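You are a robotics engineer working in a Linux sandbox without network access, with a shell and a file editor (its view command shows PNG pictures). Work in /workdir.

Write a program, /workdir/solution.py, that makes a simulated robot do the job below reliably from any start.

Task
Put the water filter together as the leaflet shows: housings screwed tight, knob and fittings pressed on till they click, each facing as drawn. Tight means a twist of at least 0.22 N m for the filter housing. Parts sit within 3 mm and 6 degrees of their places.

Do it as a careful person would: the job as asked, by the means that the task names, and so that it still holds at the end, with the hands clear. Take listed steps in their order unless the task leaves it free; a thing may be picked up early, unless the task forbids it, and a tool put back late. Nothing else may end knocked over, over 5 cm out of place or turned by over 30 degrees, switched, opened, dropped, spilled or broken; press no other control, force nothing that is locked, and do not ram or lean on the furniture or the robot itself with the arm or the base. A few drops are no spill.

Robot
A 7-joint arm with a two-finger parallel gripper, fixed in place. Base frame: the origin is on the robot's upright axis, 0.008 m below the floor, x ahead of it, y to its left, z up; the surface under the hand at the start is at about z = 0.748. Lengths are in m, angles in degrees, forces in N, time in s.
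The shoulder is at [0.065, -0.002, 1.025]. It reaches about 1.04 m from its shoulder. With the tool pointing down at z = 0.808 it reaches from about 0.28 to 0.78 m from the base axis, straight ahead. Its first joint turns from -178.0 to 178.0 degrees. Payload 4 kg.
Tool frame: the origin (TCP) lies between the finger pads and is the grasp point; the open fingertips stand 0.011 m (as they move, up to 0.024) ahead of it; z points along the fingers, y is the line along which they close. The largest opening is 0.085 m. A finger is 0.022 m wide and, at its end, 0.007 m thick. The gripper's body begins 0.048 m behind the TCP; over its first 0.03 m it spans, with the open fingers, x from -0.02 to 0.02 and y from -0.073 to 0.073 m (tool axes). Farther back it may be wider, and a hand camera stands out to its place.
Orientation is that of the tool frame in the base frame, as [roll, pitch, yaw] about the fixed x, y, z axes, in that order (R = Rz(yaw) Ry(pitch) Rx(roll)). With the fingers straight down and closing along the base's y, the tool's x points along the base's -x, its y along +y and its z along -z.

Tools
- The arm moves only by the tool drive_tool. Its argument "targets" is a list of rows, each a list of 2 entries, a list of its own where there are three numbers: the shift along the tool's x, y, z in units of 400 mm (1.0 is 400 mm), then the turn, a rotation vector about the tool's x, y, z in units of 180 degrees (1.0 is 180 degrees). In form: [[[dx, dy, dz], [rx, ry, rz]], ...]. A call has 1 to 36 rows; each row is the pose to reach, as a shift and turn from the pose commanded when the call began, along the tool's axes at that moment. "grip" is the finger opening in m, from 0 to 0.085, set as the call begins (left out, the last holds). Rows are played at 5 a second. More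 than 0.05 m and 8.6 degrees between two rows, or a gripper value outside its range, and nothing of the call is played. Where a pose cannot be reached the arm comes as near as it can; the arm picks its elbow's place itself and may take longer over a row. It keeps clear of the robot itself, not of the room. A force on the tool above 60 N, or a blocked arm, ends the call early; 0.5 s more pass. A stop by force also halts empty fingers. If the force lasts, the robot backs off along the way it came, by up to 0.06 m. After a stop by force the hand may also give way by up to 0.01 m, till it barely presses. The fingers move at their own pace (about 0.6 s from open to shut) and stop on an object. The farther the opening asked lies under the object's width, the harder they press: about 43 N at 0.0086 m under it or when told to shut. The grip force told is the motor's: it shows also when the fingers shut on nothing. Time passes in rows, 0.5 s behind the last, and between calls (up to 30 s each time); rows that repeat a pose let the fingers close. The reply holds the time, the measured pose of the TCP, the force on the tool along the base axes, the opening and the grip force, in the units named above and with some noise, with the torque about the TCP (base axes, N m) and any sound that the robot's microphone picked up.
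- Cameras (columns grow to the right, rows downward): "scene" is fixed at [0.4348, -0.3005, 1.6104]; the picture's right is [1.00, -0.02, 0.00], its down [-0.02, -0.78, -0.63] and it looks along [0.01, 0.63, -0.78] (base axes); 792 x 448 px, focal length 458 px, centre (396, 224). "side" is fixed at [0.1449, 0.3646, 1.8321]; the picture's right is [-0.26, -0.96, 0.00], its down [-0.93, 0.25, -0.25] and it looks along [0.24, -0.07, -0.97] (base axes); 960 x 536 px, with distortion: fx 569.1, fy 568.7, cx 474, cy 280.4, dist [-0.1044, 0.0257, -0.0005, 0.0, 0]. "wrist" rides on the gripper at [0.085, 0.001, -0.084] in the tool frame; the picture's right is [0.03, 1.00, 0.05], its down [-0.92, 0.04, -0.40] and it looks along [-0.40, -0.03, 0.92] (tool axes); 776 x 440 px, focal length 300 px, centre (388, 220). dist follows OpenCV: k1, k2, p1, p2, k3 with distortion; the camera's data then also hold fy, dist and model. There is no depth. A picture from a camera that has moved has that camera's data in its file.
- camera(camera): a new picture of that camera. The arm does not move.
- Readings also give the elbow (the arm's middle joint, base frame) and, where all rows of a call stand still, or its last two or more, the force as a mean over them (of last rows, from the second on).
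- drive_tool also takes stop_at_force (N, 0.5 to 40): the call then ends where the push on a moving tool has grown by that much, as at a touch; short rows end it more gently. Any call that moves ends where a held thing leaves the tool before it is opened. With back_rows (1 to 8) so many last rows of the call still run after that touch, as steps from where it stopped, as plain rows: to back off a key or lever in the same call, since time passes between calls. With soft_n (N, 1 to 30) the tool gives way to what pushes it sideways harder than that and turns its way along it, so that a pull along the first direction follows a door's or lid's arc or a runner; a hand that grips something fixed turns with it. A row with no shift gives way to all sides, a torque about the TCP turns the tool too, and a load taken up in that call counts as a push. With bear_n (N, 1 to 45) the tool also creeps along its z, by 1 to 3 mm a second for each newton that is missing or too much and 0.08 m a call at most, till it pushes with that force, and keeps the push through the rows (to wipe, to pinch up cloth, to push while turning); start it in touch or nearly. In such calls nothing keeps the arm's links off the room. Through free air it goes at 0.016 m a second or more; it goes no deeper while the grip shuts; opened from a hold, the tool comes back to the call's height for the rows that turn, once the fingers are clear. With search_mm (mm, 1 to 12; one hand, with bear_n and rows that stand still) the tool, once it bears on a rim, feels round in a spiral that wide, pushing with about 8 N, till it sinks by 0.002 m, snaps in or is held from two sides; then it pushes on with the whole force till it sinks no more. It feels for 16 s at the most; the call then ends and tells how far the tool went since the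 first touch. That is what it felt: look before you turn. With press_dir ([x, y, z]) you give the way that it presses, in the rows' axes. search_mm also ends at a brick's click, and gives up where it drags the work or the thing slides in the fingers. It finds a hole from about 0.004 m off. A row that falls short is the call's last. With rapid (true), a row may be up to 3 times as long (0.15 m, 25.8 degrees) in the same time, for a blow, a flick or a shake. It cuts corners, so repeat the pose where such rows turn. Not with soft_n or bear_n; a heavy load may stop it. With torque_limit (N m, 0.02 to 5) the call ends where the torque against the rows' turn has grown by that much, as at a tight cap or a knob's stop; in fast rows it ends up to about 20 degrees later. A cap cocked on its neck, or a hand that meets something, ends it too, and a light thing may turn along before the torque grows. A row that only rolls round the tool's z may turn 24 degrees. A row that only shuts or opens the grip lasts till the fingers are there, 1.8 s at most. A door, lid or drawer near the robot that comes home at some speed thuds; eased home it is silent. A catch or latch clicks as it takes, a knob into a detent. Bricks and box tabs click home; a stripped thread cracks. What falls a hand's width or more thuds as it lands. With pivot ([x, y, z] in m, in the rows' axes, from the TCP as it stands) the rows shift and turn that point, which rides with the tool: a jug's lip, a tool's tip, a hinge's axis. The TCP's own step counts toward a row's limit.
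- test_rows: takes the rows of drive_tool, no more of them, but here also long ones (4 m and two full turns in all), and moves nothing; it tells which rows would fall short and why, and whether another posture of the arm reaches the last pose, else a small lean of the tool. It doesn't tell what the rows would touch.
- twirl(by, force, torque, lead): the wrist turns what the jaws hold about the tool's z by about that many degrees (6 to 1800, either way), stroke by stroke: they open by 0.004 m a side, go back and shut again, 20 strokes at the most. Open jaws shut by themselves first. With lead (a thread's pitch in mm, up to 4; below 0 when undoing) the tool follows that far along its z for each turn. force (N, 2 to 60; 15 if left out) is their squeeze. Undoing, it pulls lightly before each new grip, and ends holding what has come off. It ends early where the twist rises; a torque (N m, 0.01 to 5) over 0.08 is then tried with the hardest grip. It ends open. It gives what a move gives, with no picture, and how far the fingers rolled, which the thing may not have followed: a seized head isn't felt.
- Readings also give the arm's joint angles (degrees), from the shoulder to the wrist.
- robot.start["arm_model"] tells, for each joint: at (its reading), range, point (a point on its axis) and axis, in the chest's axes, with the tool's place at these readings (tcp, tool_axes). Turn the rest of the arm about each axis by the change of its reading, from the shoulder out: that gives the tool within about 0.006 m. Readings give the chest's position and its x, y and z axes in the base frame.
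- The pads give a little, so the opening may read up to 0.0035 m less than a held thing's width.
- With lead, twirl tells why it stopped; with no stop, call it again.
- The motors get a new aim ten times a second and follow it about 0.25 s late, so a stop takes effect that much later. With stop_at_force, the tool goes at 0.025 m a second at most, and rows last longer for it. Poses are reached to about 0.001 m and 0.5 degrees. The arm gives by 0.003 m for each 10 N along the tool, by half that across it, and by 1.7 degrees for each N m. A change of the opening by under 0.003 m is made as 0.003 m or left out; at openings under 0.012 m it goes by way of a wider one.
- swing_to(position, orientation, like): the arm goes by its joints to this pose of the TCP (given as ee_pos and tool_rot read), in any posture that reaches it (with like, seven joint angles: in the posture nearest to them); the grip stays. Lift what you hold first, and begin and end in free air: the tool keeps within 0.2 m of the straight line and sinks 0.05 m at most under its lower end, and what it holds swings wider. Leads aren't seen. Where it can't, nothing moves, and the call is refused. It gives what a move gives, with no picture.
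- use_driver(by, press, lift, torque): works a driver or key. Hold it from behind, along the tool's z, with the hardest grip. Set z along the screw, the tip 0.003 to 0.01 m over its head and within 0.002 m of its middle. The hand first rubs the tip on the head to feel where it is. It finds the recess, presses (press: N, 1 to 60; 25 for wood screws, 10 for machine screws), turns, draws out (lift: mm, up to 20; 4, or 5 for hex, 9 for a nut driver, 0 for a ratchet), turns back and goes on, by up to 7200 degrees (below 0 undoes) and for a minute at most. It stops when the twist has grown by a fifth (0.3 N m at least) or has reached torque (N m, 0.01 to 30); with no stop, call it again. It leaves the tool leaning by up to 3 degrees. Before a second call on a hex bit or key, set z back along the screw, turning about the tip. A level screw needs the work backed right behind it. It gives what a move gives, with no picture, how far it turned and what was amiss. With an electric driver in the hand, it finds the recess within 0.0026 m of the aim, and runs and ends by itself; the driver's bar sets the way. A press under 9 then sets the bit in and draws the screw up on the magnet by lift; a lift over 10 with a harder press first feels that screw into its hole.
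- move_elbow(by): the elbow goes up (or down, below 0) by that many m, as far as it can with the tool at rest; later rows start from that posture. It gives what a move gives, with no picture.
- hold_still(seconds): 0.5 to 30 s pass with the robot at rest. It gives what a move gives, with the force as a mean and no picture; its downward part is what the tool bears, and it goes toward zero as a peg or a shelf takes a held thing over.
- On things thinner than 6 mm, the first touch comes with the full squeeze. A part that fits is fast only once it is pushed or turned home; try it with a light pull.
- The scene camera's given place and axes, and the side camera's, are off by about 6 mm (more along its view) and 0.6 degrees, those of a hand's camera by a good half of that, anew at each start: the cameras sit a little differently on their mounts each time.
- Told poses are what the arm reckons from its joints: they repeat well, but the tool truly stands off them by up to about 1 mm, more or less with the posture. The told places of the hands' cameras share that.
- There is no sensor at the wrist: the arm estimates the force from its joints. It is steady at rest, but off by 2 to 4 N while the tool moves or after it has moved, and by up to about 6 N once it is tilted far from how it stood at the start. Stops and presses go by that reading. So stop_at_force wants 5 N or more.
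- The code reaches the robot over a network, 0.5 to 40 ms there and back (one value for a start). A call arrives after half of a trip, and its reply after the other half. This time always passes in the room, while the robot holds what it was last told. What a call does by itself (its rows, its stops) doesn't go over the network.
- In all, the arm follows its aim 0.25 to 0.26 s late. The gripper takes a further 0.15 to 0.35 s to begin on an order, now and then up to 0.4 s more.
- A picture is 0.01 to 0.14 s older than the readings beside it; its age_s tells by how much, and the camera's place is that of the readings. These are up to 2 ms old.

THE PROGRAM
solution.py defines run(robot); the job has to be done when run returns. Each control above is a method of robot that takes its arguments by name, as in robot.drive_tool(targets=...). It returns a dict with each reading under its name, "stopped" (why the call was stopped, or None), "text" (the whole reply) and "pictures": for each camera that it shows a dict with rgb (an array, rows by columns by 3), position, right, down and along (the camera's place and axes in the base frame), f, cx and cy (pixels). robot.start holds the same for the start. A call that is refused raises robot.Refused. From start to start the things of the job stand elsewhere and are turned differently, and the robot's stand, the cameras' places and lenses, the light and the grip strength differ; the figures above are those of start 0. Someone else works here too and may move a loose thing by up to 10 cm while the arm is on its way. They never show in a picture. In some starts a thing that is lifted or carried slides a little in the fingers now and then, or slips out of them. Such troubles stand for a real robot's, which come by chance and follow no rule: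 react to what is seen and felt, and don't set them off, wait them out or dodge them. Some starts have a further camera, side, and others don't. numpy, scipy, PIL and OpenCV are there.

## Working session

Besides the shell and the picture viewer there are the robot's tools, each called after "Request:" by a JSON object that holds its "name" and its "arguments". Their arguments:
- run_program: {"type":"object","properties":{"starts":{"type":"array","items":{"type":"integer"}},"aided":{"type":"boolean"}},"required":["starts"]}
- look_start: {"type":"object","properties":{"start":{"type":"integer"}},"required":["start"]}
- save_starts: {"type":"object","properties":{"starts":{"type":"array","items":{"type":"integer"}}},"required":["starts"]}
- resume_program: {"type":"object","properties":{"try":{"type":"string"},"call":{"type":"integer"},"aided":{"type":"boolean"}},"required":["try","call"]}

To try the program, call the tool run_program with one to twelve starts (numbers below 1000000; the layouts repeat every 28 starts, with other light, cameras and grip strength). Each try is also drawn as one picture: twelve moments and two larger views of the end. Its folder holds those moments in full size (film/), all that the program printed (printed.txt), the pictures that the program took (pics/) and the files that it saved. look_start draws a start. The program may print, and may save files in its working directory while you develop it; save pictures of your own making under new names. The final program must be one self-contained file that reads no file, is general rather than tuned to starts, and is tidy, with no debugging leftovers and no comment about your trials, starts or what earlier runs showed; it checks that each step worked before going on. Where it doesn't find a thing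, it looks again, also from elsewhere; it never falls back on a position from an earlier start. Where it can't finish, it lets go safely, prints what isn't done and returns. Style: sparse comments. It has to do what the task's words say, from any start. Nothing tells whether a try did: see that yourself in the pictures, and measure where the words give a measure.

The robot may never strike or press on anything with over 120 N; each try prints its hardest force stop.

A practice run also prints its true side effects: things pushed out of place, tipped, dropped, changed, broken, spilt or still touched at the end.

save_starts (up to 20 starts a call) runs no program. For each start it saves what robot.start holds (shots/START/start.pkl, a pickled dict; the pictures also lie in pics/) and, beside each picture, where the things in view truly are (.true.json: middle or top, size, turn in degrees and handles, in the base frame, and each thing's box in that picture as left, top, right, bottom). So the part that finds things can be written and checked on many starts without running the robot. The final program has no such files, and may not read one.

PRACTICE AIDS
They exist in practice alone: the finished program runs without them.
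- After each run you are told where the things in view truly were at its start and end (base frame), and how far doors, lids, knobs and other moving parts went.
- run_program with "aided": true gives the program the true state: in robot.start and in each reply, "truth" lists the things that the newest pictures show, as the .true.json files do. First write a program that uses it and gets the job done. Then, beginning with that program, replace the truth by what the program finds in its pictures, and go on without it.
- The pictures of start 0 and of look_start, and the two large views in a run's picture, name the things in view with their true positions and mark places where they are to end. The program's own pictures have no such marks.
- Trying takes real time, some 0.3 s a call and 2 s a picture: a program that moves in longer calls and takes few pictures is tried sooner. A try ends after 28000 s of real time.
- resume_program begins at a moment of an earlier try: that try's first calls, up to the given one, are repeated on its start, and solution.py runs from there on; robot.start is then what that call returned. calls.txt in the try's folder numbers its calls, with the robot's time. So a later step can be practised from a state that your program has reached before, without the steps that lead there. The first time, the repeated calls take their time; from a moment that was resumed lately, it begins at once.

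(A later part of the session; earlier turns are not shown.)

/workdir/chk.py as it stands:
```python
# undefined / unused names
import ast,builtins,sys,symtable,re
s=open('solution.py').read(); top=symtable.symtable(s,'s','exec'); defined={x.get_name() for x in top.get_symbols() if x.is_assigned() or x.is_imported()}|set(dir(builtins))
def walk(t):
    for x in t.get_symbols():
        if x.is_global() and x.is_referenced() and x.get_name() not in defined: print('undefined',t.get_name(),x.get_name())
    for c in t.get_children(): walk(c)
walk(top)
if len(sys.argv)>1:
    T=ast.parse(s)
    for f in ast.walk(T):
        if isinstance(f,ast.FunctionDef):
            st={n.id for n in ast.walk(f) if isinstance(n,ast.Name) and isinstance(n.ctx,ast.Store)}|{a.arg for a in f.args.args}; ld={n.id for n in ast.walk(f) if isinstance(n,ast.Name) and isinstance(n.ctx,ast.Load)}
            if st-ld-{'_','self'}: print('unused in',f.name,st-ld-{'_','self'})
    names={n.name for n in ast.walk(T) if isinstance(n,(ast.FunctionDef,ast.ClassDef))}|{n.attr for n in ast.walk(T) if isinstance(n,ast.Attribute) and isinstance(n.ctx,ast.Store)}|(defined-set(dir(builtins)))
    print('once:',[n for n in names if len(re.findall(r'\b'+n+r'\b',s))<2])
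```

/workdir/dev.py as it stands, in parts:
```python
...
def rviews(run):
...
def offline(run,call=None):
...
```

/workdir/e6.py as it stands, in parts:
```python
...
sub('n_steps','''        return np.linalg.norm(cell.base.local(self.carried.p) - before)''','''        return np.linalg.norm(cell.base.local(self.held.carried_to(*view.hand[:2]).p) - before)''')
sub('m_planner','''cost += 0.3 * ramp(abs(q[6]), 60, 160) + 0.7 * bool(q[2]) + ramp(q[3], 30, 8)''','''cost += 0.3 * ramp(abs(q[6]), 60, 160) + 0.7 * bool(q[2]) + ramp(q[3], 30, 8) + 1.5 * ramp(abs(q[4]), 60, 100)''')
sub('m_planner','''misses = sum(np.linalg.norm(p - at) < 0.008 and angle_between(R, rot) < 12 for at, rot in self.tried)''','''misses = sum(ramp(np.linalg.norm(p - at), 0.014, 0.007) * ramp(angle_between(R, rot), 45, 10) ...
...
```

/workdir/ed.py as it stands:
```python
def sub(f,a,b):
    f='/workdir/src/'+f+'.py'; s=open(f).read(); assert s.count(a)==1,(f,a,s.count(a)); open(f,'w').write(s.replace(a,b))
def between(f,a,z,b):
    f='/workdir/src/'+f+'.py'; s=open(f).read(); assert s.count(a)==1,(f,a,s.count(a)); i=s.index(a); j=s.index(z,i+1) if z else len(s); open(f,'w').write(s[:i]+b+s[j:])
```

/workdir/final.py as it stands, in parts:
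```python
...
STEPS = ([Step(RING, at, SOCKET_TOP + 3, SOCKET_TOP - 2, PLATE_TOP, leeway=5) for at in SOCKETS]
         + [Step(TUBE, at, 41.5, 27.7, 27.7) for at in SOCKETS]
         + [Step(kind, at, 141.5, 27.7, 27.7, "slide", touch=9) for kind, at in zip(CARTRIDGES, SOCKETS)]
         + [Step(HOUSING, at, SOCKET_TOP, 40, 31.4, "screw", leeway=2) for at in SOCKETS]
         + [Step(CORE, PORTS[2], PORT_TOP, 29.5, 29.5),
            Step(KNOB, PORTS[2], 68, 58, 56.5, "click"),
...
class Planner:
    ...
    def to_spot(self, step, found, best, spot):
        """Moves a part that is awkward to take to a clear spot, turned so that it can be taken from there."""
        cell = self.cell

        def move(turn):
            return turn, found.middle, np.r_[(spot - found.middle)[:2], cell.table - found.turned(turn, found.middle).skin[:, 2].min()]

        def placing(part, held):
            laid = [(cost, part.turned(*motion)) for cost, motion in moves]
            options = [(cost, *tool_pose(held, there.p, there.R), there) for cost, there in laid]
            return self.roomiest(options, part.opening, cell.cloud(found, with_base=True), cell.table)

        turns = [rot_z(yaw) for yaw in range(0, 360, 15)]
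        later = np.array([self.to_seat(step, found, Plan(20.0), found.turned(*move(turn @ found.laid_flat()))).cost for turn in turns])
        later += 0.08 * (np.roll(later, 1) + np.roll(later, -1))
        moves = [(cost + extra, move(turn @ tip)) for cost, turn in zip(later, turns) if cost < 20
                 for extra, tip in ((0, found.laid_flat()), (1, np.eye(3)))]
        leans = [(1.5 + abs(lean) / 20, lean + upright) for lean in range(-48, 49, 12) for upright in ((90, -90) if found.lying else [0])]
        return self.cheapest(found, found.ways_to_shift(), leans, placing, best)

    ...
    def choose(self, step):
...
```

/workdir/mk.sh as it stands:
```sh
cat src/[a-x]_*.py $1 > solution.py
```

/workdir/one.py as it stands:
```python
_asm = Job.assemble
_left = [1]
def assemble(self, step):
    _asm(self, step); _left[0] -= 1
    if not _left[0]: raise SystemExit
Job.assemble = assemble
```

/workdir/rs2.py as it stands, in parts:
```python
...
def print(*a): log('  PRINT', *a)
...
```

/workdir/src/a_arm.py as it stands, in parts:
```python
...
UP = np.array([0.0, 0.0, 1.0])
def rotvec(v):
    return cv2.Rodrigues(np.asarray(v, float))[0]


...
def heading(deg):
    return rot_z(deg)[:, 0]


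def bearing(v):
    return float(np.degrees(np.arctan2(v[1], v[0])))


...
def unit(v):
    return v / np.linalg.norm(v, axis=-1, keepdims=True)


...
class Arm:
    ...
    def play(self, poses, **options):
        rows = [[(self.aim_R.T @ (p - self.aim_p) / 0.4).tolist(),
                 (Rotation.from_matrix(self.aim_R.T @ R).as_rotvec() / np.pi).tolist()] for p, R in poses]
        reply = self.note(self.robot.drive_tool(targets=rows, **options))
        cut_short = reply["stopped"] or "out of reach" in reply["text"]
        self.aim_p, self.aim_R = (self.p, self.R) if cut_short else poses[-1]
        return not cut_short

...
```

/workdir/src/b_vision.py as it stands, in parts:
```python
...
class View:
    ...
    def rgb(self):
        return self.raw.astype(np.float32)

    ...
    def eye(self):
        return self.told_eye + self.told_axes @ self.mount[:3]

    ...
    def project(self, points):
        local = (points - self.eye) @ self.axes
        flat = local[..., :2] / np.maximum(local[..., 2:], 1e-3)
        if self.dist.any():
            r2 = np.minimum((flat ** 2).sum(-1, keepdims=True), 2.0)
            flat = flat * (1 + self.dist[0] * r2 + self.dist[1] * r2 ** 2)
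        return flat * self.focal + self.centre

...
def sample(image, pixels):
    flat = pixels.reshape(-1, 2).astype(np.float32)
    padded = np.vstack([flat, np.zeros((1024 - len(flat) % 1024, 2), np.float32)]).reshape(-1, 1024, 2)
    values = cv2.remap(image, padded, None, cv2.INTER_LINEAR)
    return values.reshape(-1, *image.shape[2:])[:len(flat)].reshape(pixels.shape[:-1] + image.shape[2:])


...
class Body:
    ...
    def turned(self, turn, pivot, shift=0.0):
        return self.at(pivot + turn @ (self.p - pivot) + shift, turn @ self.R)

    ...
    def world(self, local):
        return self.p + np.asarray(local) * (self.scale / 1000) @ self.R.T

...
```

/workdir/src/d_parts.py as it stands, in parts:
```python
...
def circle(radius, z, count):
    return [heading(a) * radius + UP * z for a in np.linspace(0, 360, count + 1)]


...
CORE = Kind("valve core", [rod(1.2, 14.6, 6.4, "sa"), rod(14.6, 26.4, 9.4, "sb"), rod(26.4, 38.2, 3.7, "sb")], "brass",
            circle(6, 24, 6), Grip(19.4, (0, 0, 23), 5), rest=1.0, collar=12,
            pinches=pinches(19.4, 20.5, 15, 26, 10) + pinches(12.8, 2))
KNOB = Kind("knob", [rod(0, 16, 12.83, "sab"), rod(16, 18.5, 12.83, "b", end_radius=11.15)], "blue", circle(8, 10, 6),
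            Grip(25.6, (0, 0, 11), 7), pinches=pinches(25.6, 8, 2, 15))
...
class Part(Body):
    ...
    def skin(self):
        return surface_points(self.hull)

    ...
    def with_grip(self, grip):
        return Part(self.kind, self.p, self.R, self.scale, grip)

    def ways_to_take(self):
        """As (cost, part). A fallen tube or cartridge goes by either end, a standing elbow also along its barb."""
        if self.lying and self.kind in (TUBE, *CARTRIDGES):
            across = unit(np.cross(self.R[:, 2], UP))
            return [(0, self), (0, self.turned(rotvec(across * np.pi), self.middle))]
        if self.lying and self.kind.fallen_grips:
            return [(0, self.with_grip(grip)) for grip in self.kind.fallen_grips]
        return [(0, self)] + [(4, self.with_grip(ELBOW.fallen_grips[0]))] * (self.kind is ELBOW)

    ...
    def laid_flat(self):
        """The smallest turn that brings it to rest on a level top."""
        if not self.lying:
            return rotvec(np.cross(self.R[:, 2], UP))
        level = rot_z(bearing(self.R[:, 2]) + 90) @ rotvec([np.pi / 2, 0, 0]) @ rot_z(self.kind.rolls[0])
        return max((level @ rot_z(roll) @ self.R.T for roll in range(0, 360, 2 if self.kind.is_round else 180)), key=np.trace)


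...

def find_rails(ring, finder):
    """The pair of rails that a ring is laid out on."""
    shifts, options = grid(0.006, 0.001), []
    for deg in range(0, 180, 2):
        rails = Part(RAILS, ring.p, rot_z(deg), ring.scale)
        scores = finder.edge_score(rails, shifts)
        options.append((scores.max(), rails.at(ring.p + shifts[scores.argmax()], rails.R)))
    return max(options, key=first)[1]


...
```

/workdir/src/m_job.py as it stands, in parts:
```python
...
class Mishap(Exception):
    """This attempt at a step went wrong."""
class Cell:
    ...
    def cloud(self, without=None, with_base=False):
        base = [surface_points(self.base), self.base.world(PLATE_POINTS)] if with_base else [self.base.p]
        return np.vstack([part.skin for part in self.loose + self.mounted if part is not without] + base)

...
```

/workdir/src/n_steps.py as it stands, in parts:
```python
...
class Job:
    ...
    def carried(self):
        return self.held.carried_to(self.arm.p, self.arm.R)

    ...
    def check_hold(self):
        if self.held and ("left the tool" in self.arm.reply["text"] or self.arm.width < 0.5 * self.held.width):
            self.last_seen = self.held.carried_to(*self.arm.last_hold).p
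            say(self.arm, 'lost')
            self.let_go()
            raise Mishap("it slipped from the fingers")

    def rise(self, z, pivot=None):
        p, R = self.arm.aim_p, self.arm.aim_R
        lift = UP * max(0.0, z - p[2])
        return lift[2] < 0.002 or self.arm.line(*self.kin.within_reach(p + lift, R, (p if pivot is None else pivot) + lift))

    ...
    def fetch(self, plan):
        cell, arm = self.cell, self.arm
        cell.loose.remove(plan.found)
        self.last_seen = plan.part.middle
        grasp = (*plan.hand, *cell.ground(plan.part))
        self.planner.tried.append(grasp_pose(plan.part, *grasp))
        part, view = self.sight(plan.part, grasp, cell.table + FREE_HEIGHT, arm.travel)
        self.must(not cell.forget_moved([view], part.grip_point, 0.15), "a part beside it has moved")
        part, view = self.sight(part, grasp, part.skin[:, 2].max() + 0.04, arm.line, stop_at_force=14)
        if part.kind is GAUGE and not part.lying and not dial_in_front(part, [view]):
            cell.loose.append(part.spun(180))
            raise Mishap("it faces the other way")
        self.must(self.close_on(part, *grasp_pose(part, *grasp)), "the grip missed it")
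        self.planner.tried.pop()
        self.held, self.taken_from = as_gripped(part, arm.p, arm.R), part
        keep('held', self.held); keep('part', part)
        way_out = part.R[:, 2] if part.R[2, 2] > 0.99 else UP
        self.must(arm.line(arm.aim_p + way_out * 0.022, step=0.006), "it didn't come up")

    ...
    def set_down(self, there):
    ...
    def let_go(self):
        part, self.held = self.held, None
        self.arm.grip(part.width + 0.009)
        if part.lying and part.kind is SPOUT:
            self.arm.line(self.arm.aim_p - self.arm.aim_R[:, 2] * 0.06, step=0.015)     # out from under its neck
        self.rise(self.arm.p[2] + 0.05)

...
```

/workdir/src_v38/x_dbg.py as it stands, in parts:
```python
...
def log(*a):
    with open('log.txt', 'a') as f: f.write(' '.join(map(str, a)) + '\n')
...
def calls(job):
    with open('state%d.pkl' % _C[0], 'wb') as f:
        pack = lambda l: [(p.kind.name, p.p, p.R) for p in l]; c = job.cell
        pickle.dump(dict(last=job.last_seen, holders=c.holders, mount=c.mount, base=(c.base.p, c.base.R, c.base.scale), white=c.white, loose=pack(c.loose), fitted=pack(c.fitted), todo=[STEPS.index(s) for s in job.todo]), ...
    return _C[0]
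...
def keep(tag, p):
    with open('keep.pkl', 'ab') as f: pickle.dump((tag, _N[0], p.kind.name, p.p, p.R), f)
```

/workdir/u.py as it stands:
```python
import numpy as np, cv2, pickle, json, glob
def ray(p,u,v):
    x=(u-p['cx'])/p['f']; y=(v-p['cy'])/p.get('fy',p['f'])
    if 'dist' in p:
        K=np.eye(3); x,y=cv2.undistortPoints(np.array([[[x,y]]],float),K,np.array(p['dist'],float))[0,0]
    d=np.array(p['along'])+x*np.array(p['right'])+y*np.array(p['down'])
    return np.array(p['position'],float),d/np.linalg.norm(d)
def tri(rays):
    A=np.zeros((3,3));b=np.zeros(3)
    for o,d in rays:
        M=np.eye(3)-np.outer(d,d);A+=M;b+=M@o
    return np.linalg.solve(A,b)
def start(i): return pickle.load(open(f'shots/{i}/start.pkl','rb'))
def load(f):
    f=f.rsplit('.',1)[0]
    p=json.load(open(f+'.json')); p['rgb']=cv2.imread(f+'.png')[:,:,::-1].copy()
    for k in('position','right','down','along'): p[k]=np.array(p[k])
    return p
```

Request:
{"name": "resume_program", "arguments": {"try": "043_start1019", "call": 477}}

```text
start 1019: the program ran to its end; ended at 886 s after 29 calls; force stops 0; side effects: none; picture: runs/044_start1019/film.png
truly, at the start (base frame, m): filter base middle [0.302, 0.456, 0.756], turned -39.0 degrees; sealing ring middle [0.032, 0.814, 0.759], turned -126.0 degrees; core tube middle [-0.037, 0.701, 0.807], turned 97.0 degrees; white sediment cartridge middle [0.045, 0.527, 0.802], turned -70.0 degrees; sealing ring middle [0.096, 0.767, 0.759], turned -113.0 degrees; core tube middle [0.054, 0.667, 0.807], turned -40.0 degrees; black carbon cartridge middle [-0.005, 0.6, 0.802], turned -166.0 degrees; sealing ring middle [0.168, 0.71, 0.759], turned 72.0 degrees; core tube middle [0.076, 0.616, 0.807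], turned 53.0 degrees; orange ceramic cartridge middle [-0.079, 0.645, 0.802], turned -70.0 degrees; valve core middle [0.579, 0.331, 0.771], turned 53.0 degrees; filter housing middle [0.419, 0.289, 0.809], turned 94.0 degrees; filter housing middle [0.506, 0.258, 0.809], turned -143.0 degrees; filter housing middle [0.568, 0.191, 0.809], turned 137.0 degrees; hose elbow middle [0.567, 0.449, 0.774], turned -37.0 degrees; pressure gauge middle [0.517, 0.4, 0.783], turned 55.0 degrees
truly, at the end (base frame, m): filter base middle [0.302, 0.457, 0.756], turned -39.0 degrees; sealing ring middle [0.387, 0.426, 0.764], turned 70.0 degrees; core tube middle [0.387, 0.426, 0.821], turned -116.0 degrees; white sediment cartridge middle [0.254, 0.532, 0.815], turned 82.0 degrees; sealing ring middle [0.32, 0.48, 0.764], turned 25.0 degrees; core tube middle [0.254, 0.533, 0.821], turned 81.0 degrees; black carbon cartridge middle [0.32, 0.48, 0.815], turned -13.0 degrees; sealing ring middle [0.254, 0.532, 0.764], turned 116.0 degrees; core tube middle [0.32, 0.479, 0.821], turned -138.0 degrees; orange ceramic cartridge middle [0.386, 0.425, 0.815], turned 72.0 degrees; valve core middle [0.308, 0.397, 0.784], turned -176.0 degrees; filter housing middle [0.254, 0.533, 0.827], turned -99.0 degrees; filter housing middle [0.32, 0.479, 0.827], turned 22.0 degrees; filter housing middle [0.387, 0.426, 0.827], turned -66.0 degrees; hose elbow middle [0.567, 0.449, 0.774], turned -37.0 degrees; pressure gauge middle [0.517, 0.4, 0.783], turned 55.0 degrees
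```

```bash
cd /workdir && cat > mkstate.py <<'EOF'
# mkstate.py run from to kind : a state in which that kind's part is missing
import sys,pickle
r,a,b,k=sys.argv[1:5]; s=pickle.load(open(f'runs/{r}/state{a}.pkl','rb'))
gone=[p for p in s['loose'] if p[0]==k][0]; s['loose']=[p for p in s['loose'] if p is not gone]; s['last']=s['base'][0] if len(sys.argv)>5 else gone[1]
pickle.dump(s,open(f'runs/{r}/state{b}.pkl','wb'))
EOF
python mkstate.py 043_start1019 477 499 knob base; python rs2.py 043_start1019:499 one.py
```

```text
(no output)
```

Request:
{"name": "resume_program", "arguments": {"try": "043_start1019", "call": 499}}

```text
start 1019: the program ran to its end; ended at 952 s after 48 calls; force stops 0; side effects: none; picture: runs/045_start1019/film.png
truly, at the start (base frame, m): filter base middle [0.302, 0.456, 0.756], turned -39.0 degrees; sealing ring middle [0.032, 0.814, 0.759], turned -126.0 degrees; core tube middle [-0.037, 0.701, 0.807], turned 97.0 degrees; white sediment cartridge middle [0.045, 0.527, 0.802], turned -70.0 degrees; sealing ring middle [0.096, 0.767, 0.759], turned -113.0 degrees; core tube middle [0.054, 0.667, 0.807], turned -40.0 degrees; black carbon cartridge middle [-0.005, 0.6, 0.802], turned -166.0 degrees; sealing ring middle [0.168, 0.71, 0.759], turned 72.0 degrees; core tube middle [0.076, 0.616, 0.807], turned 53.0 degrees; orange ceramic cartridge middle [-0.079, 0.645, 0.802], turned -70.0 degrees; valve core middle [0.579, 0.331, 0.771], turned 53.0 degrees; filter housing middle [0.419, 0.289, 0.809], turned 94.0 degrees; filter housing middle [0.506, 0.258, 0.809], turned -143.0 degrees; filter housing middle [0.568, 0.191, 0.809], turned 137.0 degrees; hose elbow middle [0.567, 0.449, 0.774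], turned -37.0 degrees; pressure gauge middle [0.517, 0.4, 0.783], turned 55.0 degrees
truly, at the end (base frame, m): filter base middle [0.302, 0.457, 0.756], turned -39.0 degrees; sealing ring middle [0.387, 0.426, 0.764], turned 70.0 degrees; core tube middle [0.387, 0.426, 0.821], turned -116.0 degrees; white sediment cartridge middle [0.254, 0.532, 0.815], turned 82.0 degrees; sealing ring middle [0.32, 0.48, 0.764], turned 25.0 degrees; core tube middle [0.254, 0.533, 0.821], turned 81.0 degrees; black carbon cartridge middle [0.32, 0.48, 0.815], turned -13.0 degrees; sealing ring middle [0.254, 0.532, 0.764], turned 116.0 degrees; core tube middle [0.32, 0.479, 0.821], turned -138.0 degrees; orange ceramic cartridge middle [0.386, 0.425, 0.815], turned 72.0 degrees; valve core middle [0.308, 0.397, 0.784], turned -176.0 degrees; filter housing middle [0.254, 0.533, 0.827], turned -99.0 degrees; filter housing middle [0.32, 0.479, 0.827], turned 22.0 degrees; filter housing middle [0.387, 0.426, 0.827], turned -66.0 degrees; hose elbow middle [0.567, 0.449, 0.774], turned -37.0 degrees; pressure gauge middle [0.517, 0.4, 0.783], turned 55.0 degrees
```

```bash
cd /workdir && cat > sl.sh <<'EOF'
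sed 's/ stopped in row.*touch/ t/; s/ e 0.0 0.0 0.0//' runs/$1/log.txt | cut -c1-${2:-110} | grep -v "^it isn\|direct\|^the grip\|PRINT"
EOF
sh sl.sh 045_start1019 | head -30
```

```text
knob 880.7 call 500
  knob [0.54, 0.31, 0.07] 4
     (308,397,791.6 y0 t0.0)
   plan 1.7 (0, 8, 0) (0, 0, 11) -150 (308,397,791.6 y-150 t0.0) 250
   look 5 0.8,-0.3,0.2/0.0,0.0,-0.0 0.68
   look 6 -0.4,0.1,0.1/-0.0,0.1,-0.0 0.81
   grip e -0.0 0.2 0.0 F -2.5 -0.6 -1.1 w 26.9 37.1
     held -0.3,0.2,0.0/-0.0,0.2,0.0 0.86 -0.9,0.2,1.1/-0.0,0.6,0.0 0.86
   base 7 [-0.2 -0. ] 0.0 0.97 [-12.5 141.6]
     held 0.2,-0.1,0.1/-0.0,0.3,0.0 0.85 -0.1,-0.1,0.6/-0.0,0.5,0.0 0.87
   base 8 [ 0.  -0.1] 0.0 0.91 [-10.5 135.5]
   down [0. 0.] 67.2 F -2.8 -1.8 -1.6 w 26.9 37.0 t
     held 0.0,0.1,0.1/-0.0,0.4,0.0 0.86 -0.2,0.1,0.5/-0.0,0.5,0.0 0.87
   base 9 [0.1 0.1] 0.0 0.9 [-10.1 134.2]
   down [0.7 0. ] 67.4 F -1.9 -1.5 -1.1 w 26.9 37.0 t
   down [0.4 0.6] 67.9 F -2.1 -1.1 -0.6 w 26.9 36.5 t
   down [-0.3  0.6] 57.0 e -0.0 -0.1 0.0 F -1.2 -1.3 -0.3 w 26.9 36.4
   push 1.2 e 0.4 -0.1 11.3 F -5.8 -7.5 22.8 w 26.9 36.9 heard: snap
   base 10 [ 0.3 -0. ] 0.0 0.93 [-13.5 135.4]
   check 10 -0.3,0.1,0.1/-0.1,0.1,0.0 0.85
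```

```bash
cd /workdir && cat > e13.py <<'EOF'
from ed import *
sub('d_parts','''def find_rails(ring, finder):''','''def bore_on_top(knob, view):
    middle, face = (np.median(sample(view.rgb[..., 2], view.project(knob.world(circle(radius, 18.5, 12))))) for radius in (2, 8))
    log('     bore', round(middle / face, 2))
    return middle < 0.8 * face


def find_rails(ring, finder):''')
sub('n_steps','''            raise Mishap("it faces the other way")
''','''            raise Mishap("it faces the other way")
        if part.kind is KNOB and not part.lying and bore_on_top(part, view):
            cell.loose.append(part.end_for_end())
            raise Mishap("it is upside down")
''')
sub('d_parts','''    def ways_to_take(self):''','''    def end_for_end(self):
        flipped = self.turned(rotvec(heading(bearing(self.R[:, 2]) + 90) * np.pi), self.middle)
        return flipped.with_grip(self.grip)

    def ways_to_take(self):''')
sub('d_parts','''            across = unit(np.cross(self.R[:, 2], UP))
            return [(0, self), (0, self.turned(rotvec(across * np.pi), self.middle))]''','''            return [(0, self), (0, self.end_for_end())]''')
sub('m_planner','''        moves = [(cost + extra, move(turn @ tip)) for cost, turn in zip(later, turns) if cost < 20
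                 for extra, tip in ((0, found.laid_flat()), (1, np.eye(3)))]
''','''        upside_down = found.R[2, 2] < -0.9
        tips = [(0, found.laid_flat() @ turn) for turn in turns] if upside_down else [(0, found.laid_flat()), (1, np.eye(3))]
        moves = [(cost + extra, move(turn @ tip)) for cost, turn in zip(later, turns) if cost < 20 for extra, tip in tips]
''')
EOF
python e13.py; cat > t37.py <<'EOF'
from dev import *
import dev,re
run='043_start1019'; job=offline(run,477); c=job.cell
k=[p for p in c.loose if p.kind is KNOB][0]; c.loose.remove(k); c.loose.append(k.end_for_end())
c.clear_spot=lambda: c.base.world([0,160,0]); dev.log=print; t=time.time()
job.planner.choose(job.todo[0]); print(time.time()-t)
dev.log=lambda *a:print(a[1],end=' ')
for run in ['039_start%d'%n for n in (21,23,24,25,26,27)]+['041_start%d'%n for n in (1008,1009,1011,1014,1015,1016)]+['043_start%d'%n for n in (1010,1012,1013,1017,1018,1019,1020,1021)]:
    V=rviews(run)[0]; f=open(f'runs/{run}/keep.pkl','rb'); sc=offline(run).cell.base.scale
    while True:
        t=pickle.load(f)
        if t[0]=='part' and t[2]=='knob': break
    bore_on_top(Part(KNOB,t[3],t[4],sc),V[t[1]])
EOF
python t37.py
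```

```text
   direct inf
   later [ 5  8 22 23 23 23 23 23 23 22  7  5  4  7 22 23 23 23 23 22  8  5  4  4]
   plan 11.32 (158.72197600045644, 126, 0) (0, 0, 8) -119 (629,380,767.6 y17 t180.0) (399,591,745.5 y53 t90.1)
9.896059274673462
0.98 1.0 0.99 0.99 1.02 1.01 1.01 1.02 1.02 1.02 0.99 0.97 0.95 1.01 0.97 0.98 1.0 1.02 1.02 0.99 
```

```bash
cd /workdir && cat > fz2.py <<'EOF'

_carry = Job.carry
_drops = {}
def carry(self, step):
    key = (step.kind.name, tuple(step.at)); n = _drops.get(key, 0); _drops[key] = n + 1
    rng = np.random.default_rng([SEED, n, len(self.todo), int(self.cell.base.p[0] * 1000)])
    if rng.random() < PROB.get(step.kind.name[-4:], PROB['']) - n:
        a = self.arm
        full = max(self.cell.cloud(with_base=True)[:, 2].max() + 0.02, self.cell.base.world(UP * (step.mouth + 20))[2]) - self.carried.skin[:, 2].min()
        h = min(1, rng.uniform(0.2, 1.5)) * full
        self.rise(a.p[2] + h - 0.01, self.carried.p)
        self.check_hold()
        self.last_seen = self.carried.p
        v = unit((self.cell.base.p - a.p) * [1, 1, 0]) * rng.choice([0.001, 0.008]) + UP * 0.004
        a.play([(a.aim_p + v * k, a.aim_R) for k in (1, 2, 3)], grip=self.held.width + 0.012)
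        log('  DROP', round(h, 3), _C[0])
        self.let_go(); self.robot.hold_still(seconds=1.0); calls(self)
        raise Mishap('dropped')
    _carry(self, step)
Job.carry = carry
_asm0 = Job.assemble
_print = print
def print(*a): log('  PRINT', *a)
def assemble(self, step):
    try: _asm0(self, step)
    except Failure as f:
        log('  FAILURE', f, _C[0]); _print('FAILURE', f)
        if self.held:
            with suppress(Mishap): self.set_down(self.taken_from)
        mine = [p for p in self.cell.loose if p.kind is step.kind]
        if len(mine) >= sum(s.kind is step.kind for s in self.todo): self.cell.loose.remove(mine[-1])
        self.last_seen = None
        if step.kind is CORE: self.todo.remove(STEPS[13])
Job.assemble = assemble
SEED = 2; PROB = {'': 0.25, 'ring': 0.5, 'sing': 0.4, 'core': 1, 'knob': 2, 'lbow': 1, 'auge': 1, 'pout': 1}
EOF
sh mk.sh fz2.py && python chk.py | grep -v "START\|FIRST\|PEG_"; cat rp.py
```

```text
import sys,glob,re
for d in sorted(glob.glob(f'runs/{sys.argv[1]}*')):
    out=[]
    for l in open(d+'/log.txt'):
        w=l.split()
        if not w: continue
        if l[0]!=' ' and ' call ' in l: out.append([l.split(' call')[0].split()[-2][:4]+'@'+w[-1]]); nd=0
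        elif not out: continue
        elif w[0]=='DROP': out[-1].append('v')
        elif w[0]=='plan':
            t=float(re.findall(r' t([\d.]+)',l)[0]); hand=re.findall(r'\(.*?\)',l)
            if t>6 or float(w[1])>4 or len(hand)>3: out[-1].append('[%s t%d %s%s]'%(w[1],t,hand[0].replace(' ','')[1:-1],' aside'*(len(hand)>3)))
        elif w[0] in('MISHAP','FAILURE') and w[1]!='dropped': out[-1].append('!'+' '.join(w[1:]).replace('it ','').replace('the ','')+'!'*(w[0]=='FAILURE'))
        elif w[0]=='gone': out[-1].append('gone:'+','.join(x[:7] for x in re.findall(r"\('([a-z ]+)'",l)))
        elif w[0]=='HEARD' and ('thud' not in l or len(sys.argv)>2): out[-1].append(' '.join(w[2:]))
        elif w[0]=='down':
            nd+=1
            if nd>2: out[-1]=[x for x in out[-1] if not re.fullmatch(r'd\d+',x)]+['d%d'%nd]
        elif w[:2]==['ring','push']: out[-1].append('p')
        elif w[0]=='grip' and out[-1][0][:4]=='ring' and float(w[w.index('w')+1])<5.5: out[-1].append('w'+w[w.index('w')+1])
        elif w[:2]==['on','top']: out[-1].append('top')
    print('##',d[5:],'; '.join(' '.join(o) for o in out if o[1:] not in ([],['v'])))
    print('  ',[l.strip()[:110] for l in open(d+'/printed.txt') if l[:3] in('The','Sto') or 'Error' in l])
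```

Request:
{"name": "run_program", "arguments": {"starts": [1022,1023,1024,1025,1026,1027], "aided": true}}

```text
start 1022: the program ran to its end; ended at 4406 s after 2029 calls; force stops 0; side effects: none; picture: runs/046_start1022/film.png
truly, at the start (base frame, m): filter base middle [0.488, 0.32, 0.756], turned -54.0 degrees; sealing ring middle [0.361, 0.742, 0.758], turned -147.0 degrees; core tube middle [0.289, 0.673, 0.805], turned 41.0 degrees; white sediment cartridge middle [0.199, 0.619, 0.8], turned 36.0 degrees; sealing ring middle [0.406, 0.679, 0.758], turned 10.0 degrees; core tube middle [0.309, 0.604, 0.805], turned 107.0 degrees; black carbon cartridge middle [0.264, 0.489, 0.8], turned -111.0 degrees; sealing ring middle [0.455, 0.606, 0.758], turned -154.0 degrees; core tube middle [0.376, 0.526, 0.805], turned -21.0 degrees; orange ceramic cartridge middle [0.234, 0.57, 0.8], turned 131.0 degrees; valve core middle [0.667, 0.085, 0.768], turned 7.0 degrees; filter housing middle [0.561, 0.119, 0.807], turned -121.0 degrees; filter housing middle [0.581, 0.049, 0.807], turned 130.0 degrees; filter housing middle [0.636, -0.055, 0.807], turned 85.0 degrees; hose elbow middle [0.712, 0.208, 0.773], turned -55.0 degrees; pressure gauge middle [0.642, 0.162, 0.783], turned -55.0 degrees
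truly, at the end (base frame, m): filter base middle [0.488, 0.32, 0.756], turned -55.0 degrees; sealing ring middle [0.559, 0.27, 0.764], turned -79.0 degrees; core tube middle [0.558, 0.27, 0.818], turned -93.0 degrees; white sediment cartridge middle [0.464, 0.403, 0.813], turned 130.0 degrees; sealing ring middle [0.511, 0.336, 0.764], turned 90.0 degrees; core tube middle [0.511, 0.336, 0.818], turned -88.0 degrees; black carbon cartridge middle [0.51, 0.336, 0.813], turned 51.0 degrees; sealing ring middle [0.464, 0.402, 0.764], turned -82.0 degrees; core tube middle [0.464, 0.403, 0.818], turned 164.0 degrees; orange ceramic cartridge middle [0.557, 0.27, 0.813], turned -5.0 degrees; valve core middle [0.478, 0.263, 0.783], turned -26.0 degrees; filter housing middle [0.511, 0.336, 0.824], turned 91.0 degrees; filter housing middle [0.464, 0.403, 0.824], turned 34.0 degrees; filter housing middle [0.558, 0.27, 0.824], turned 114.0 degrees; hose elbow middle [0.396, 0.398, 0.787], turned -109.0 degrees; pressure gauge middle [0.432, 0.33, 0.796], turned -55.0 degrees
FAILURE the hose elbow couldn't be put on

start 1023: the program ran to its end; ended at 2587 s after 1324 calls; force stops 0; side effects: wf housing1 was dropped, not set down; wf housing0 was dropped, not set down; wf valve was dropped, not set down; wf cartridge2 was dropped, not set down; picture: runs/046_start1023/film.png
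truly, at the start (base frame, m): filter base middle [0.271, 0.489, 0.755], turned -21.0 degrees; sealing ring middle [-0.015, 0.8, 0.757], turned -117.0 degrees; core tube middle [-0.083, 0.676, 0.806], turned 171.0 degrees; white sediment cartridge middle [0.073, 0.55, 0.8], turned 108.0 degrees; sealing ring middle [0.06, 0.77, 0.757], turned -85.0 degrees; core tube middle [-0.009, 0.659, 0.806], turned -103.0 degrees; black carbon cartridge middle [-0.072, 0.616, 0.8], turned -109.0 degrees; sealing ring middle [0.137, 0.737, 0.757], turned 48.0 degrees; core tube middle [0.08, 0.618, 0.806], turned -10.0 degrees; orange ceramic cartridge middle [-0.024, 0.585, 0.8], turned 149.0 degrees; valve core middle [0.596, 0.357, 0.769], turned 58.0 degrees; filter housing middle [0.466, 0.28, 0.807], turned -17.0 degrees; filter housing middle [0.528, 0.239, 0.807], turned 105.0 degrees; filter housing middle [0.621, 0.199, 0.807], turned 126.0 degrees; hose elbow middle [0.573, 0.473, 0.772], turned -32.0 degrees; pressure gauge middle [0.516, 0.414, 0.781], turned -109.0 degrees
truly, at the end (base frame, m): filter base middle [0.271, 0.489, 0.755], turned -21.0 degrees; sealing ring middle [0.361, 0.487, 0.763], turned -4.0 degrees; core tube middle [0.282, 0.517, 0.819], turned 4.0 degrees; white sediment cartridge middle [0.203, 0.547, 0.814], turned -91.0 degrees; sealing ring middle [0.203, 0.547, 0.763], turned 46.0 degrees; core tube middle [0.202, 0.547, 0.819], turned 67.0 degrees; black carbon cartridge middle [0.282, 0.518, 0.814], turned 89.0 degrees; sealing ring middle [0.282, 0.517, 0.763], turned 40.0 degrees; core tube middle [0.361, 0.486, 0.819], turned 54.0 degrees; orange ceramic cartridge middle [0.362, 0.486, 0.814], turned 51.0 degrees; valve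 core middle [0.296, 0.435, 0.783], turned -14.0 degrees; filter housing middle [0.202, 0.547, 0.826], turned -70.0 degrees; filter housing middle [0.282, 0.517, 0.826], turned -139.0 degrees; filter housing middle [0.361, 0.486, 0.826], turned -130.0 degrees; hose elbow middle [0.138, 0.495, 0.786], turned -22.0 degrees; pressure gauge middle [0.217, 0.465, 0.797], turned -20.0 degrees

start 1024: the program ran to its end; ended at 2497 s after 1309 calls; force stops 0; side effects: none; picture: runs/046_start1024/film.png
truly, at the start (base frame, m): filter base middle [0.452, 0.33, 0.757], turned -59.0 degrees; sealing ring middle [0.372, 0.758, 0.759], turned -156.0 degrees; core tube middle [0.292, 0.694, 0.808], turned 112.0 degrees; white sediment cartridge middle [0.269, 0.509, 0.802], turned 140.0 degrees; sealing ring middle [0.416, 0.685, 0.759], turned 31.0 degrees; core tube middle [0.329, 0.627, 0.808], turned -32.0 degrees; black carbon cartridge middle [0.202, 0.65, 0.802], turned 123.0 degrees; sealing ring middle [0.453, 0.617, 0.759], turned -129.0 degrees; core tube middle [0.337, 0.546, 0.808], turned -50.0 degrees; orange ceramic cartridge middle [0.252, 0.574, 0.802], turned -37.0 degrees; valve core middle [0.66, 0.096, 0.771], turned 30.0 degrees; filter housing middle [0.527, 0.116, 0.809], turned 178.0 degrees; filter housing middle [0.549, 0.046, 0.809], turned 9.0 degrees; filter housing middle [0.605, -0.015, 0.809], turned -166.0 degrees; hose elbow middle [0.695, 0.209, 0.774], turned -60.0 degrees; pressure gauge middle [0.606, 0.151, 0.783], turned -171.0 degrees
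truly, at the end (base frame, m): filter base middle [0.452, 0.33, 0.757], turned -60.0 degrees; sealing ring middle [0.521, 0.272, 0.765], turned 3.0 degrees; core tube middle [0.52, 0.272, 0.821], turned -44.0 degrees; white sediment cartridge middle [0.434, 0.418, 0.816], turned -109.0 degrees; sealing ring middle [0.477, 0.345, 0.765], turned -118.0 degrees; core tube middle [0.477, 0.345, 0.821], turned 127.0 degrees; black carbon cartridge middle [0.477, 0.344, 0.816], turned -80.0 degrees; sealing ring middle [0.434, 0.418, 0.765], turned -3.0 degrees; core tube middle [0.434, 0.418, 0.821], turned 110.0 degrees; orange ceramic cartridge middle [0.52, 0.273, 0.816], turned -146.0 degrees; valve core middle [0.437, 0.272, 0.785], turned 116.0 degrees; filter housing middle [0.52, 0.271, 0.828], turned -108.0 degrees; filter housing middle [0.477, 0.345, 0.828], turned -51.0 degrees; filter housing middle [0.434, 0.418, 0.828], turned 98.0 degrees; hose elbow middle [0.351, 0.419, 0.788], turned -59.0 degrees; pressure gauge middle [0.394, 0.346, 0.799], turned -60.0 degrees

start 1025: the program ran to its end; ended at 11756 s after 4982 calls; force stops 0; side effects: wf housing1 was dropped, not set down; wf cartridge1 was dropped, not set down; wf spout was dropped, not set down; wf valve was dropped, not set down; picture: runs/046_start1025/film.png
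truly, at the start (base frame, m): filter base middle [0.32, 0.49, 0.758], turned -42.0 degrees; sealing ring middle [0.066, 0.812, 0.76], turned -141.0 degrees; core tube middle [-0.006, 0.694, 0.809], turned -88.0 degrees; white sediment cartridge middle [0.019, 0.589, 0.803], turned 95.0 degrees; sealing ring middle [0.136, 0.766, 0.76], turned -126.0 degrees; core tube middle [0.058, 0.653, 0.809], turned 143.0 degrees; black carbon cartridge middle [-0.06, 0.618, 0.803], turned -150.0 degrees; sealing ring middle [0.216, 0.722, 0.76], turned -122.0 degrees; core tube middle [0.14, 0.606, 0.809], turned -94.0 degrees; orange ceramic cartridge middle [0.084, 0.555, 0.803], turned -49.0 degrees; valve core middle [0.596, 0.348, 0.77], turned -49.0 degrees; filter housing middle [0.449, 0.31, 0.81], turned 122.0 degrees; filter housing middle [0.493, 0.252, 0.81], turned -141.0 degrees; filter housing middle [0.561, 0.2, 0.81], turned 38.0 degrees; hose elbow middle [0.614, 0.443, 0.775], turned -50.0 degrees; pressure gauge middle [0.546, 0.388, 0.786], turned -50.0 degrees
truly, at the end (base frame, m): filter base middle [0.319, 0.489, 0.758], turned -42.0 degrees; sealing ring middle [0.402, 0.454, 0.766], turned -134.0 degrees; core tube middle [0.403, 0.454, 0.823], turned 0.0 degrees; white sediment cartridge middle [0.275, 0.568, 0.817], turned -177.0 degrees; sealing ring middle [0.275, 0.567, 0.766], turned -88.0 degrees; core tube middle [0.275, 0.568, 0.823], turned -55.0 degrees; black carbon cartridge middle [0.338, 0.51, 0.817], turned -1.0 degrees; sealing ring middle [0.339, 0.51, 0.766], turned -82.0 degrees; core tube middle [0.338, 0.511, 0.823], turned 62.0 degrees; orange ceramic cartridge middle [0.403, 0.454, 0.817], turned 109.0 degrees; valve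 core middle [0.552, 0.371, 0.761], turned 116.0 degrees; filter housing middle [0.275, 0.568, 0.829], turned -149.0 degrees; filter housing middle [0.402, 0.454, 0.829], turned 12.0 degrees; filter housing middle [0.338, 0.511, 0.829], turned -156.0 degrees; hose elbow middle [0.548, 0.502, 0.756], turned 143.0 degrees; pressure gauge middle [0.296, 0.454, 0.784], turned -38.0 degrees
FAILURE the valve core couldn't be put on
FAILURE the pressure gauge couldn't be put on
FAILURE the hose elbow couldn't be put on

start 1026: the program ran to its end; ended at 2672 s after 1341 calls; force stops 0; side effects: none; picture: runs/046_start1026/film.png
truly, at the start (base frame, m): filter base middle [0.367, 0.442, 0.765], turned -27.0 degrees; sealing ring middle [0.168, 0.821, 0.768], turned 40.0 degrees; core tube middle [0.093, 0.727, 0.817], turned 161.0 degrees; white sediment cartridge middle [0.002, 0.677, 0.811], turned -22.0 degrees; sealing ring middle [0.228, 0.749, 0.768], turned 42.0 degrees; core tube middle [0.164, 0.675, 0.817], turned -113.0 degrees; black carbon cartridge middle [0.115, 0.532, 0.811], turned -7.0 degrees; sealing ring middle [0.283, 0.691, 0.768], turned 65.0 degrees; core tube middle [0.205, 0.595, 0.817], turned 56.0 degrees; orange ceramic cartridge middle [0.088, 0.6, 0.811], turned 22.0 degrees; valve core middle [0.636, 0.266, 0.78], turned 49.0 degrees; filter housing middle [0.482, 0.239, 0.819], turned -98.0 degrees; filter housing middle [0.541, 0.159, 0.819], turned -94.0 degrees; filter housing middle [0.606, 0.123, 0.819], turned -160.0 degrees; hose elbow middle [0.584, 0.331, 0.781], turned -55.0 degrees; pressure gauge middle [0.609, 0.368, 0.792], turned -10.0 degrees
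truly, at the end (base frame, m): filter base middle [0.367, 0.443, 0.765], turned -26.0 degrees; sealing ring middle [0.457, 0.431, 0.773], turned -95.0 degrees; core tube middle [0.458, 0.43, 0.831], turned 19.0 degrees; white sediment cartridge middle [0.303, 0.508, 0.825], turned 141.0 degrees; sealing ring middle [0.38, 0.469, 0.773], turned -132.0 degrees; core tube middle [0.38, 0.469, 0.831], turned 118.0 degrees; black carbon cartridge middle [0.381, 0.469, 0.825], turned -124.0 degrees; sealing ring middle [0.302, 0.508, 0.773], turned -72.0 degrees; core tube middle [0.303, 0.508, 0.831], turned -121.0 degrees; orange ceramic cartridge middle [0.458, 0.43, 0.825], turned -64.0 degrees; valve core middle [0.386, 0.384, 0.794], turned -139.0 degrees; filter housing middle [0.302, 0.508, 0.838], turned -19.0 degrees; filter housing middle [0.38, 0.469, 0.838], turned 163.0 degrees; filter housing middle [0.458, 0.43, 0.838], turned 88.0 degrees; hose elbow middle [0.232, 0.461, 0.797], turned -27.0 degrees; pressure gauge middle [0.309, 0.423, 0.808], turned -27.0 degrees

start 1027: the program ran to its end; ended at 9547 s after 4249 calls; force stops 0; side effects: none; picture: runs/046_start1027/film.png
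truly, at the start (base frame, m): filter base middle [0.374, 0.447, 0.769], turned -30.0 degrees; sealing ring middle [0.163, 0.795, 0.771], turned -110.0 degrees; core tube middle [0.091, 0.726, 0.818], turned 136.0 degrees; white sediment cartridge middle [0.021, 0.628, 0.813], turned -92.0 degrees; sealing ring middle [0.228, 0.747, 0.771], turned 50.0 degrees; core tube middle [0.173, 0.663, 0.818], turned 6.0 degrees; black carbon cartridge middle [0.092, 0.603, 0.813], turned -125.0 degrees; sealing ring middle [0.288, 0.694, 0.771], turned -138.0 degrees; core tube middle [0.205, 0.603, 0.818], turned -67.0 degrees; orange ceramic cartridge middle [0.146, 0.551, 0.813], turned 120.0 degrees; valve core middle [0.612, 0.253, 0.781], turned 59.0 degrees; filter housing middle [0.497, 0.167, 0.82], turned -150.0 degrees; filter housing middle [0.568, 0.15, 0.82], turned -136.0 degrees; filter housing middle [0.647, 0.117, 0.82], turned 47.0 degrees; hose elbow middle [0.603, 0.352, 0.786], turned -28.0 degrees; pressure gauge middle [0.548, 0.254, 0.795], turned 126.0 degrees
truly, at the end (base frame, m): filter base middle [0.375, 0.446, 0.769], turned -31.0 degrees; sealing ring middle [0.46, 0.428, 0.777], turned -145.0 degrees; core tube middle [0.079, 0.692, 0.768], turned -17.0 degrees; white sediment cartridge middle [0.319, 0.511, 0.826], turned 31.0 degrees; sealing ring middle [0.39, 0.47, 0.777], turned -150.0 degrees; core tube middle [0.389, 0.47, 0.831], turned 107.0 degrees; black carbon cartridge middle [0.389, 0.47, 0.826], turned 66.0 degrees; sealing ring middle [0.319, 0.511, 0.777], turned 82.0 degrees; core tube middle [0.319, 0.512, 0.831], turned 154.0 degrees; orange ceramic cartridge middle [0.46, 0.428, 0.826], turned -168.0 degrees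; valve core middle [0.496, 0.292, 0.756], turned -42.0 degrees; filter housing middle [0.389, 0.47, 0.837], turned 147.0 degrees; filter housing middle [0.319, 0.512, 0.837], turned -18.0 degrees; filter housing middle [0.46, 0.427, 0.837], turned -27.0 degrees; hose elbow middle [0.249, 0.474, 0.799], turned -31.0 degrees; pressure gauge middle [0.319, 0.432, 0.81], turned -31.0 degrees
FAILURE the core tube couldn't be put on
FAILURE the orange cartridge couldn't be put on
FAILURE the valve core couldn't be put on
```

```bash
cd /workdir && python rp.py 046 2>&1 | cut -c1-220 | head -120; wc -l src/*.py
```

```text
## 046_start1022 ring@60 !slipped from fingers 73 [0.61 t12 0,0,-10] p p; ring@121 w4.1; tube@189 d4; cart@219 d5; cart@250 d5; core@503 v [7.29 t76 78.6533314937021,-90,0 aside] [4.96 t87 0,32,0]; knob@585 v v d5 top; g
   []
## 046_start1023 ring@84 [0.68 t12 0,0,-10]; tube@223 [5.57 t89 89.86150687032233,-90,0 aside] [7.05 t90 90.60737971827834,-90,0 aside] !grip missed 288 [0.88 t90 0,48,0]; cart@321 v d4; cart@396 v d5; core@780 v [7.36 t
   []
## 046_start1024 ring@39 v [0.59 t11 0,0,-10] p p; ring@151 [4.26 t0 180,-16,10]; cart@266 d4; core@667 v [6.3 t84 0,40,0] !slipped from fingers 706 [7.32 t81 0,48,0] !doesn't go on 812 [8.11 t92 89.49033047291621,-66,0 
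   []
## 046_start1025 tube@176 gone:black c !a part beside has moved 180; cart@212 d4; cart@239 v d4; core@580 v !can't be gripped where is 615 !can't be gripped where is 670 !can't be gripped where is 828 !can't be gripped w
   []
## 046_start1026 ring@60 v [2.28 t9 180,0,0]; ring@109 [4.93 t1 0,-8,-16] v p p; cart@331 d3; core@657 v gone:hose el; knob@702 v v d6; spou@853 v [0.29 t90 0,48,0] d12; elbo@948 [10.12 t89 78.57828910859148,-102,0 aside
   []
## 046_start1027 ring@60 v p p p p; ring@137 [4.08 t11 0,8,0]; tube@160 !isn't where was 163 gone:black c,core tu !isn't where was 177 [3.55 t94 90.64483273458335,-90,0 aside] gone:white c [6.54 t89 89.43051221108945,-10
   []
   211 src/a_arm.py
   259 src/b_vision.py
    81 src/c_base.py
   455 src/d_parts.py
    55 src/e_plan.py
   212 src/m_job.py
   182 src/m_planner.py
   485 src/n_steps.py
    60 src/x_dbg.py
  2000 total
```

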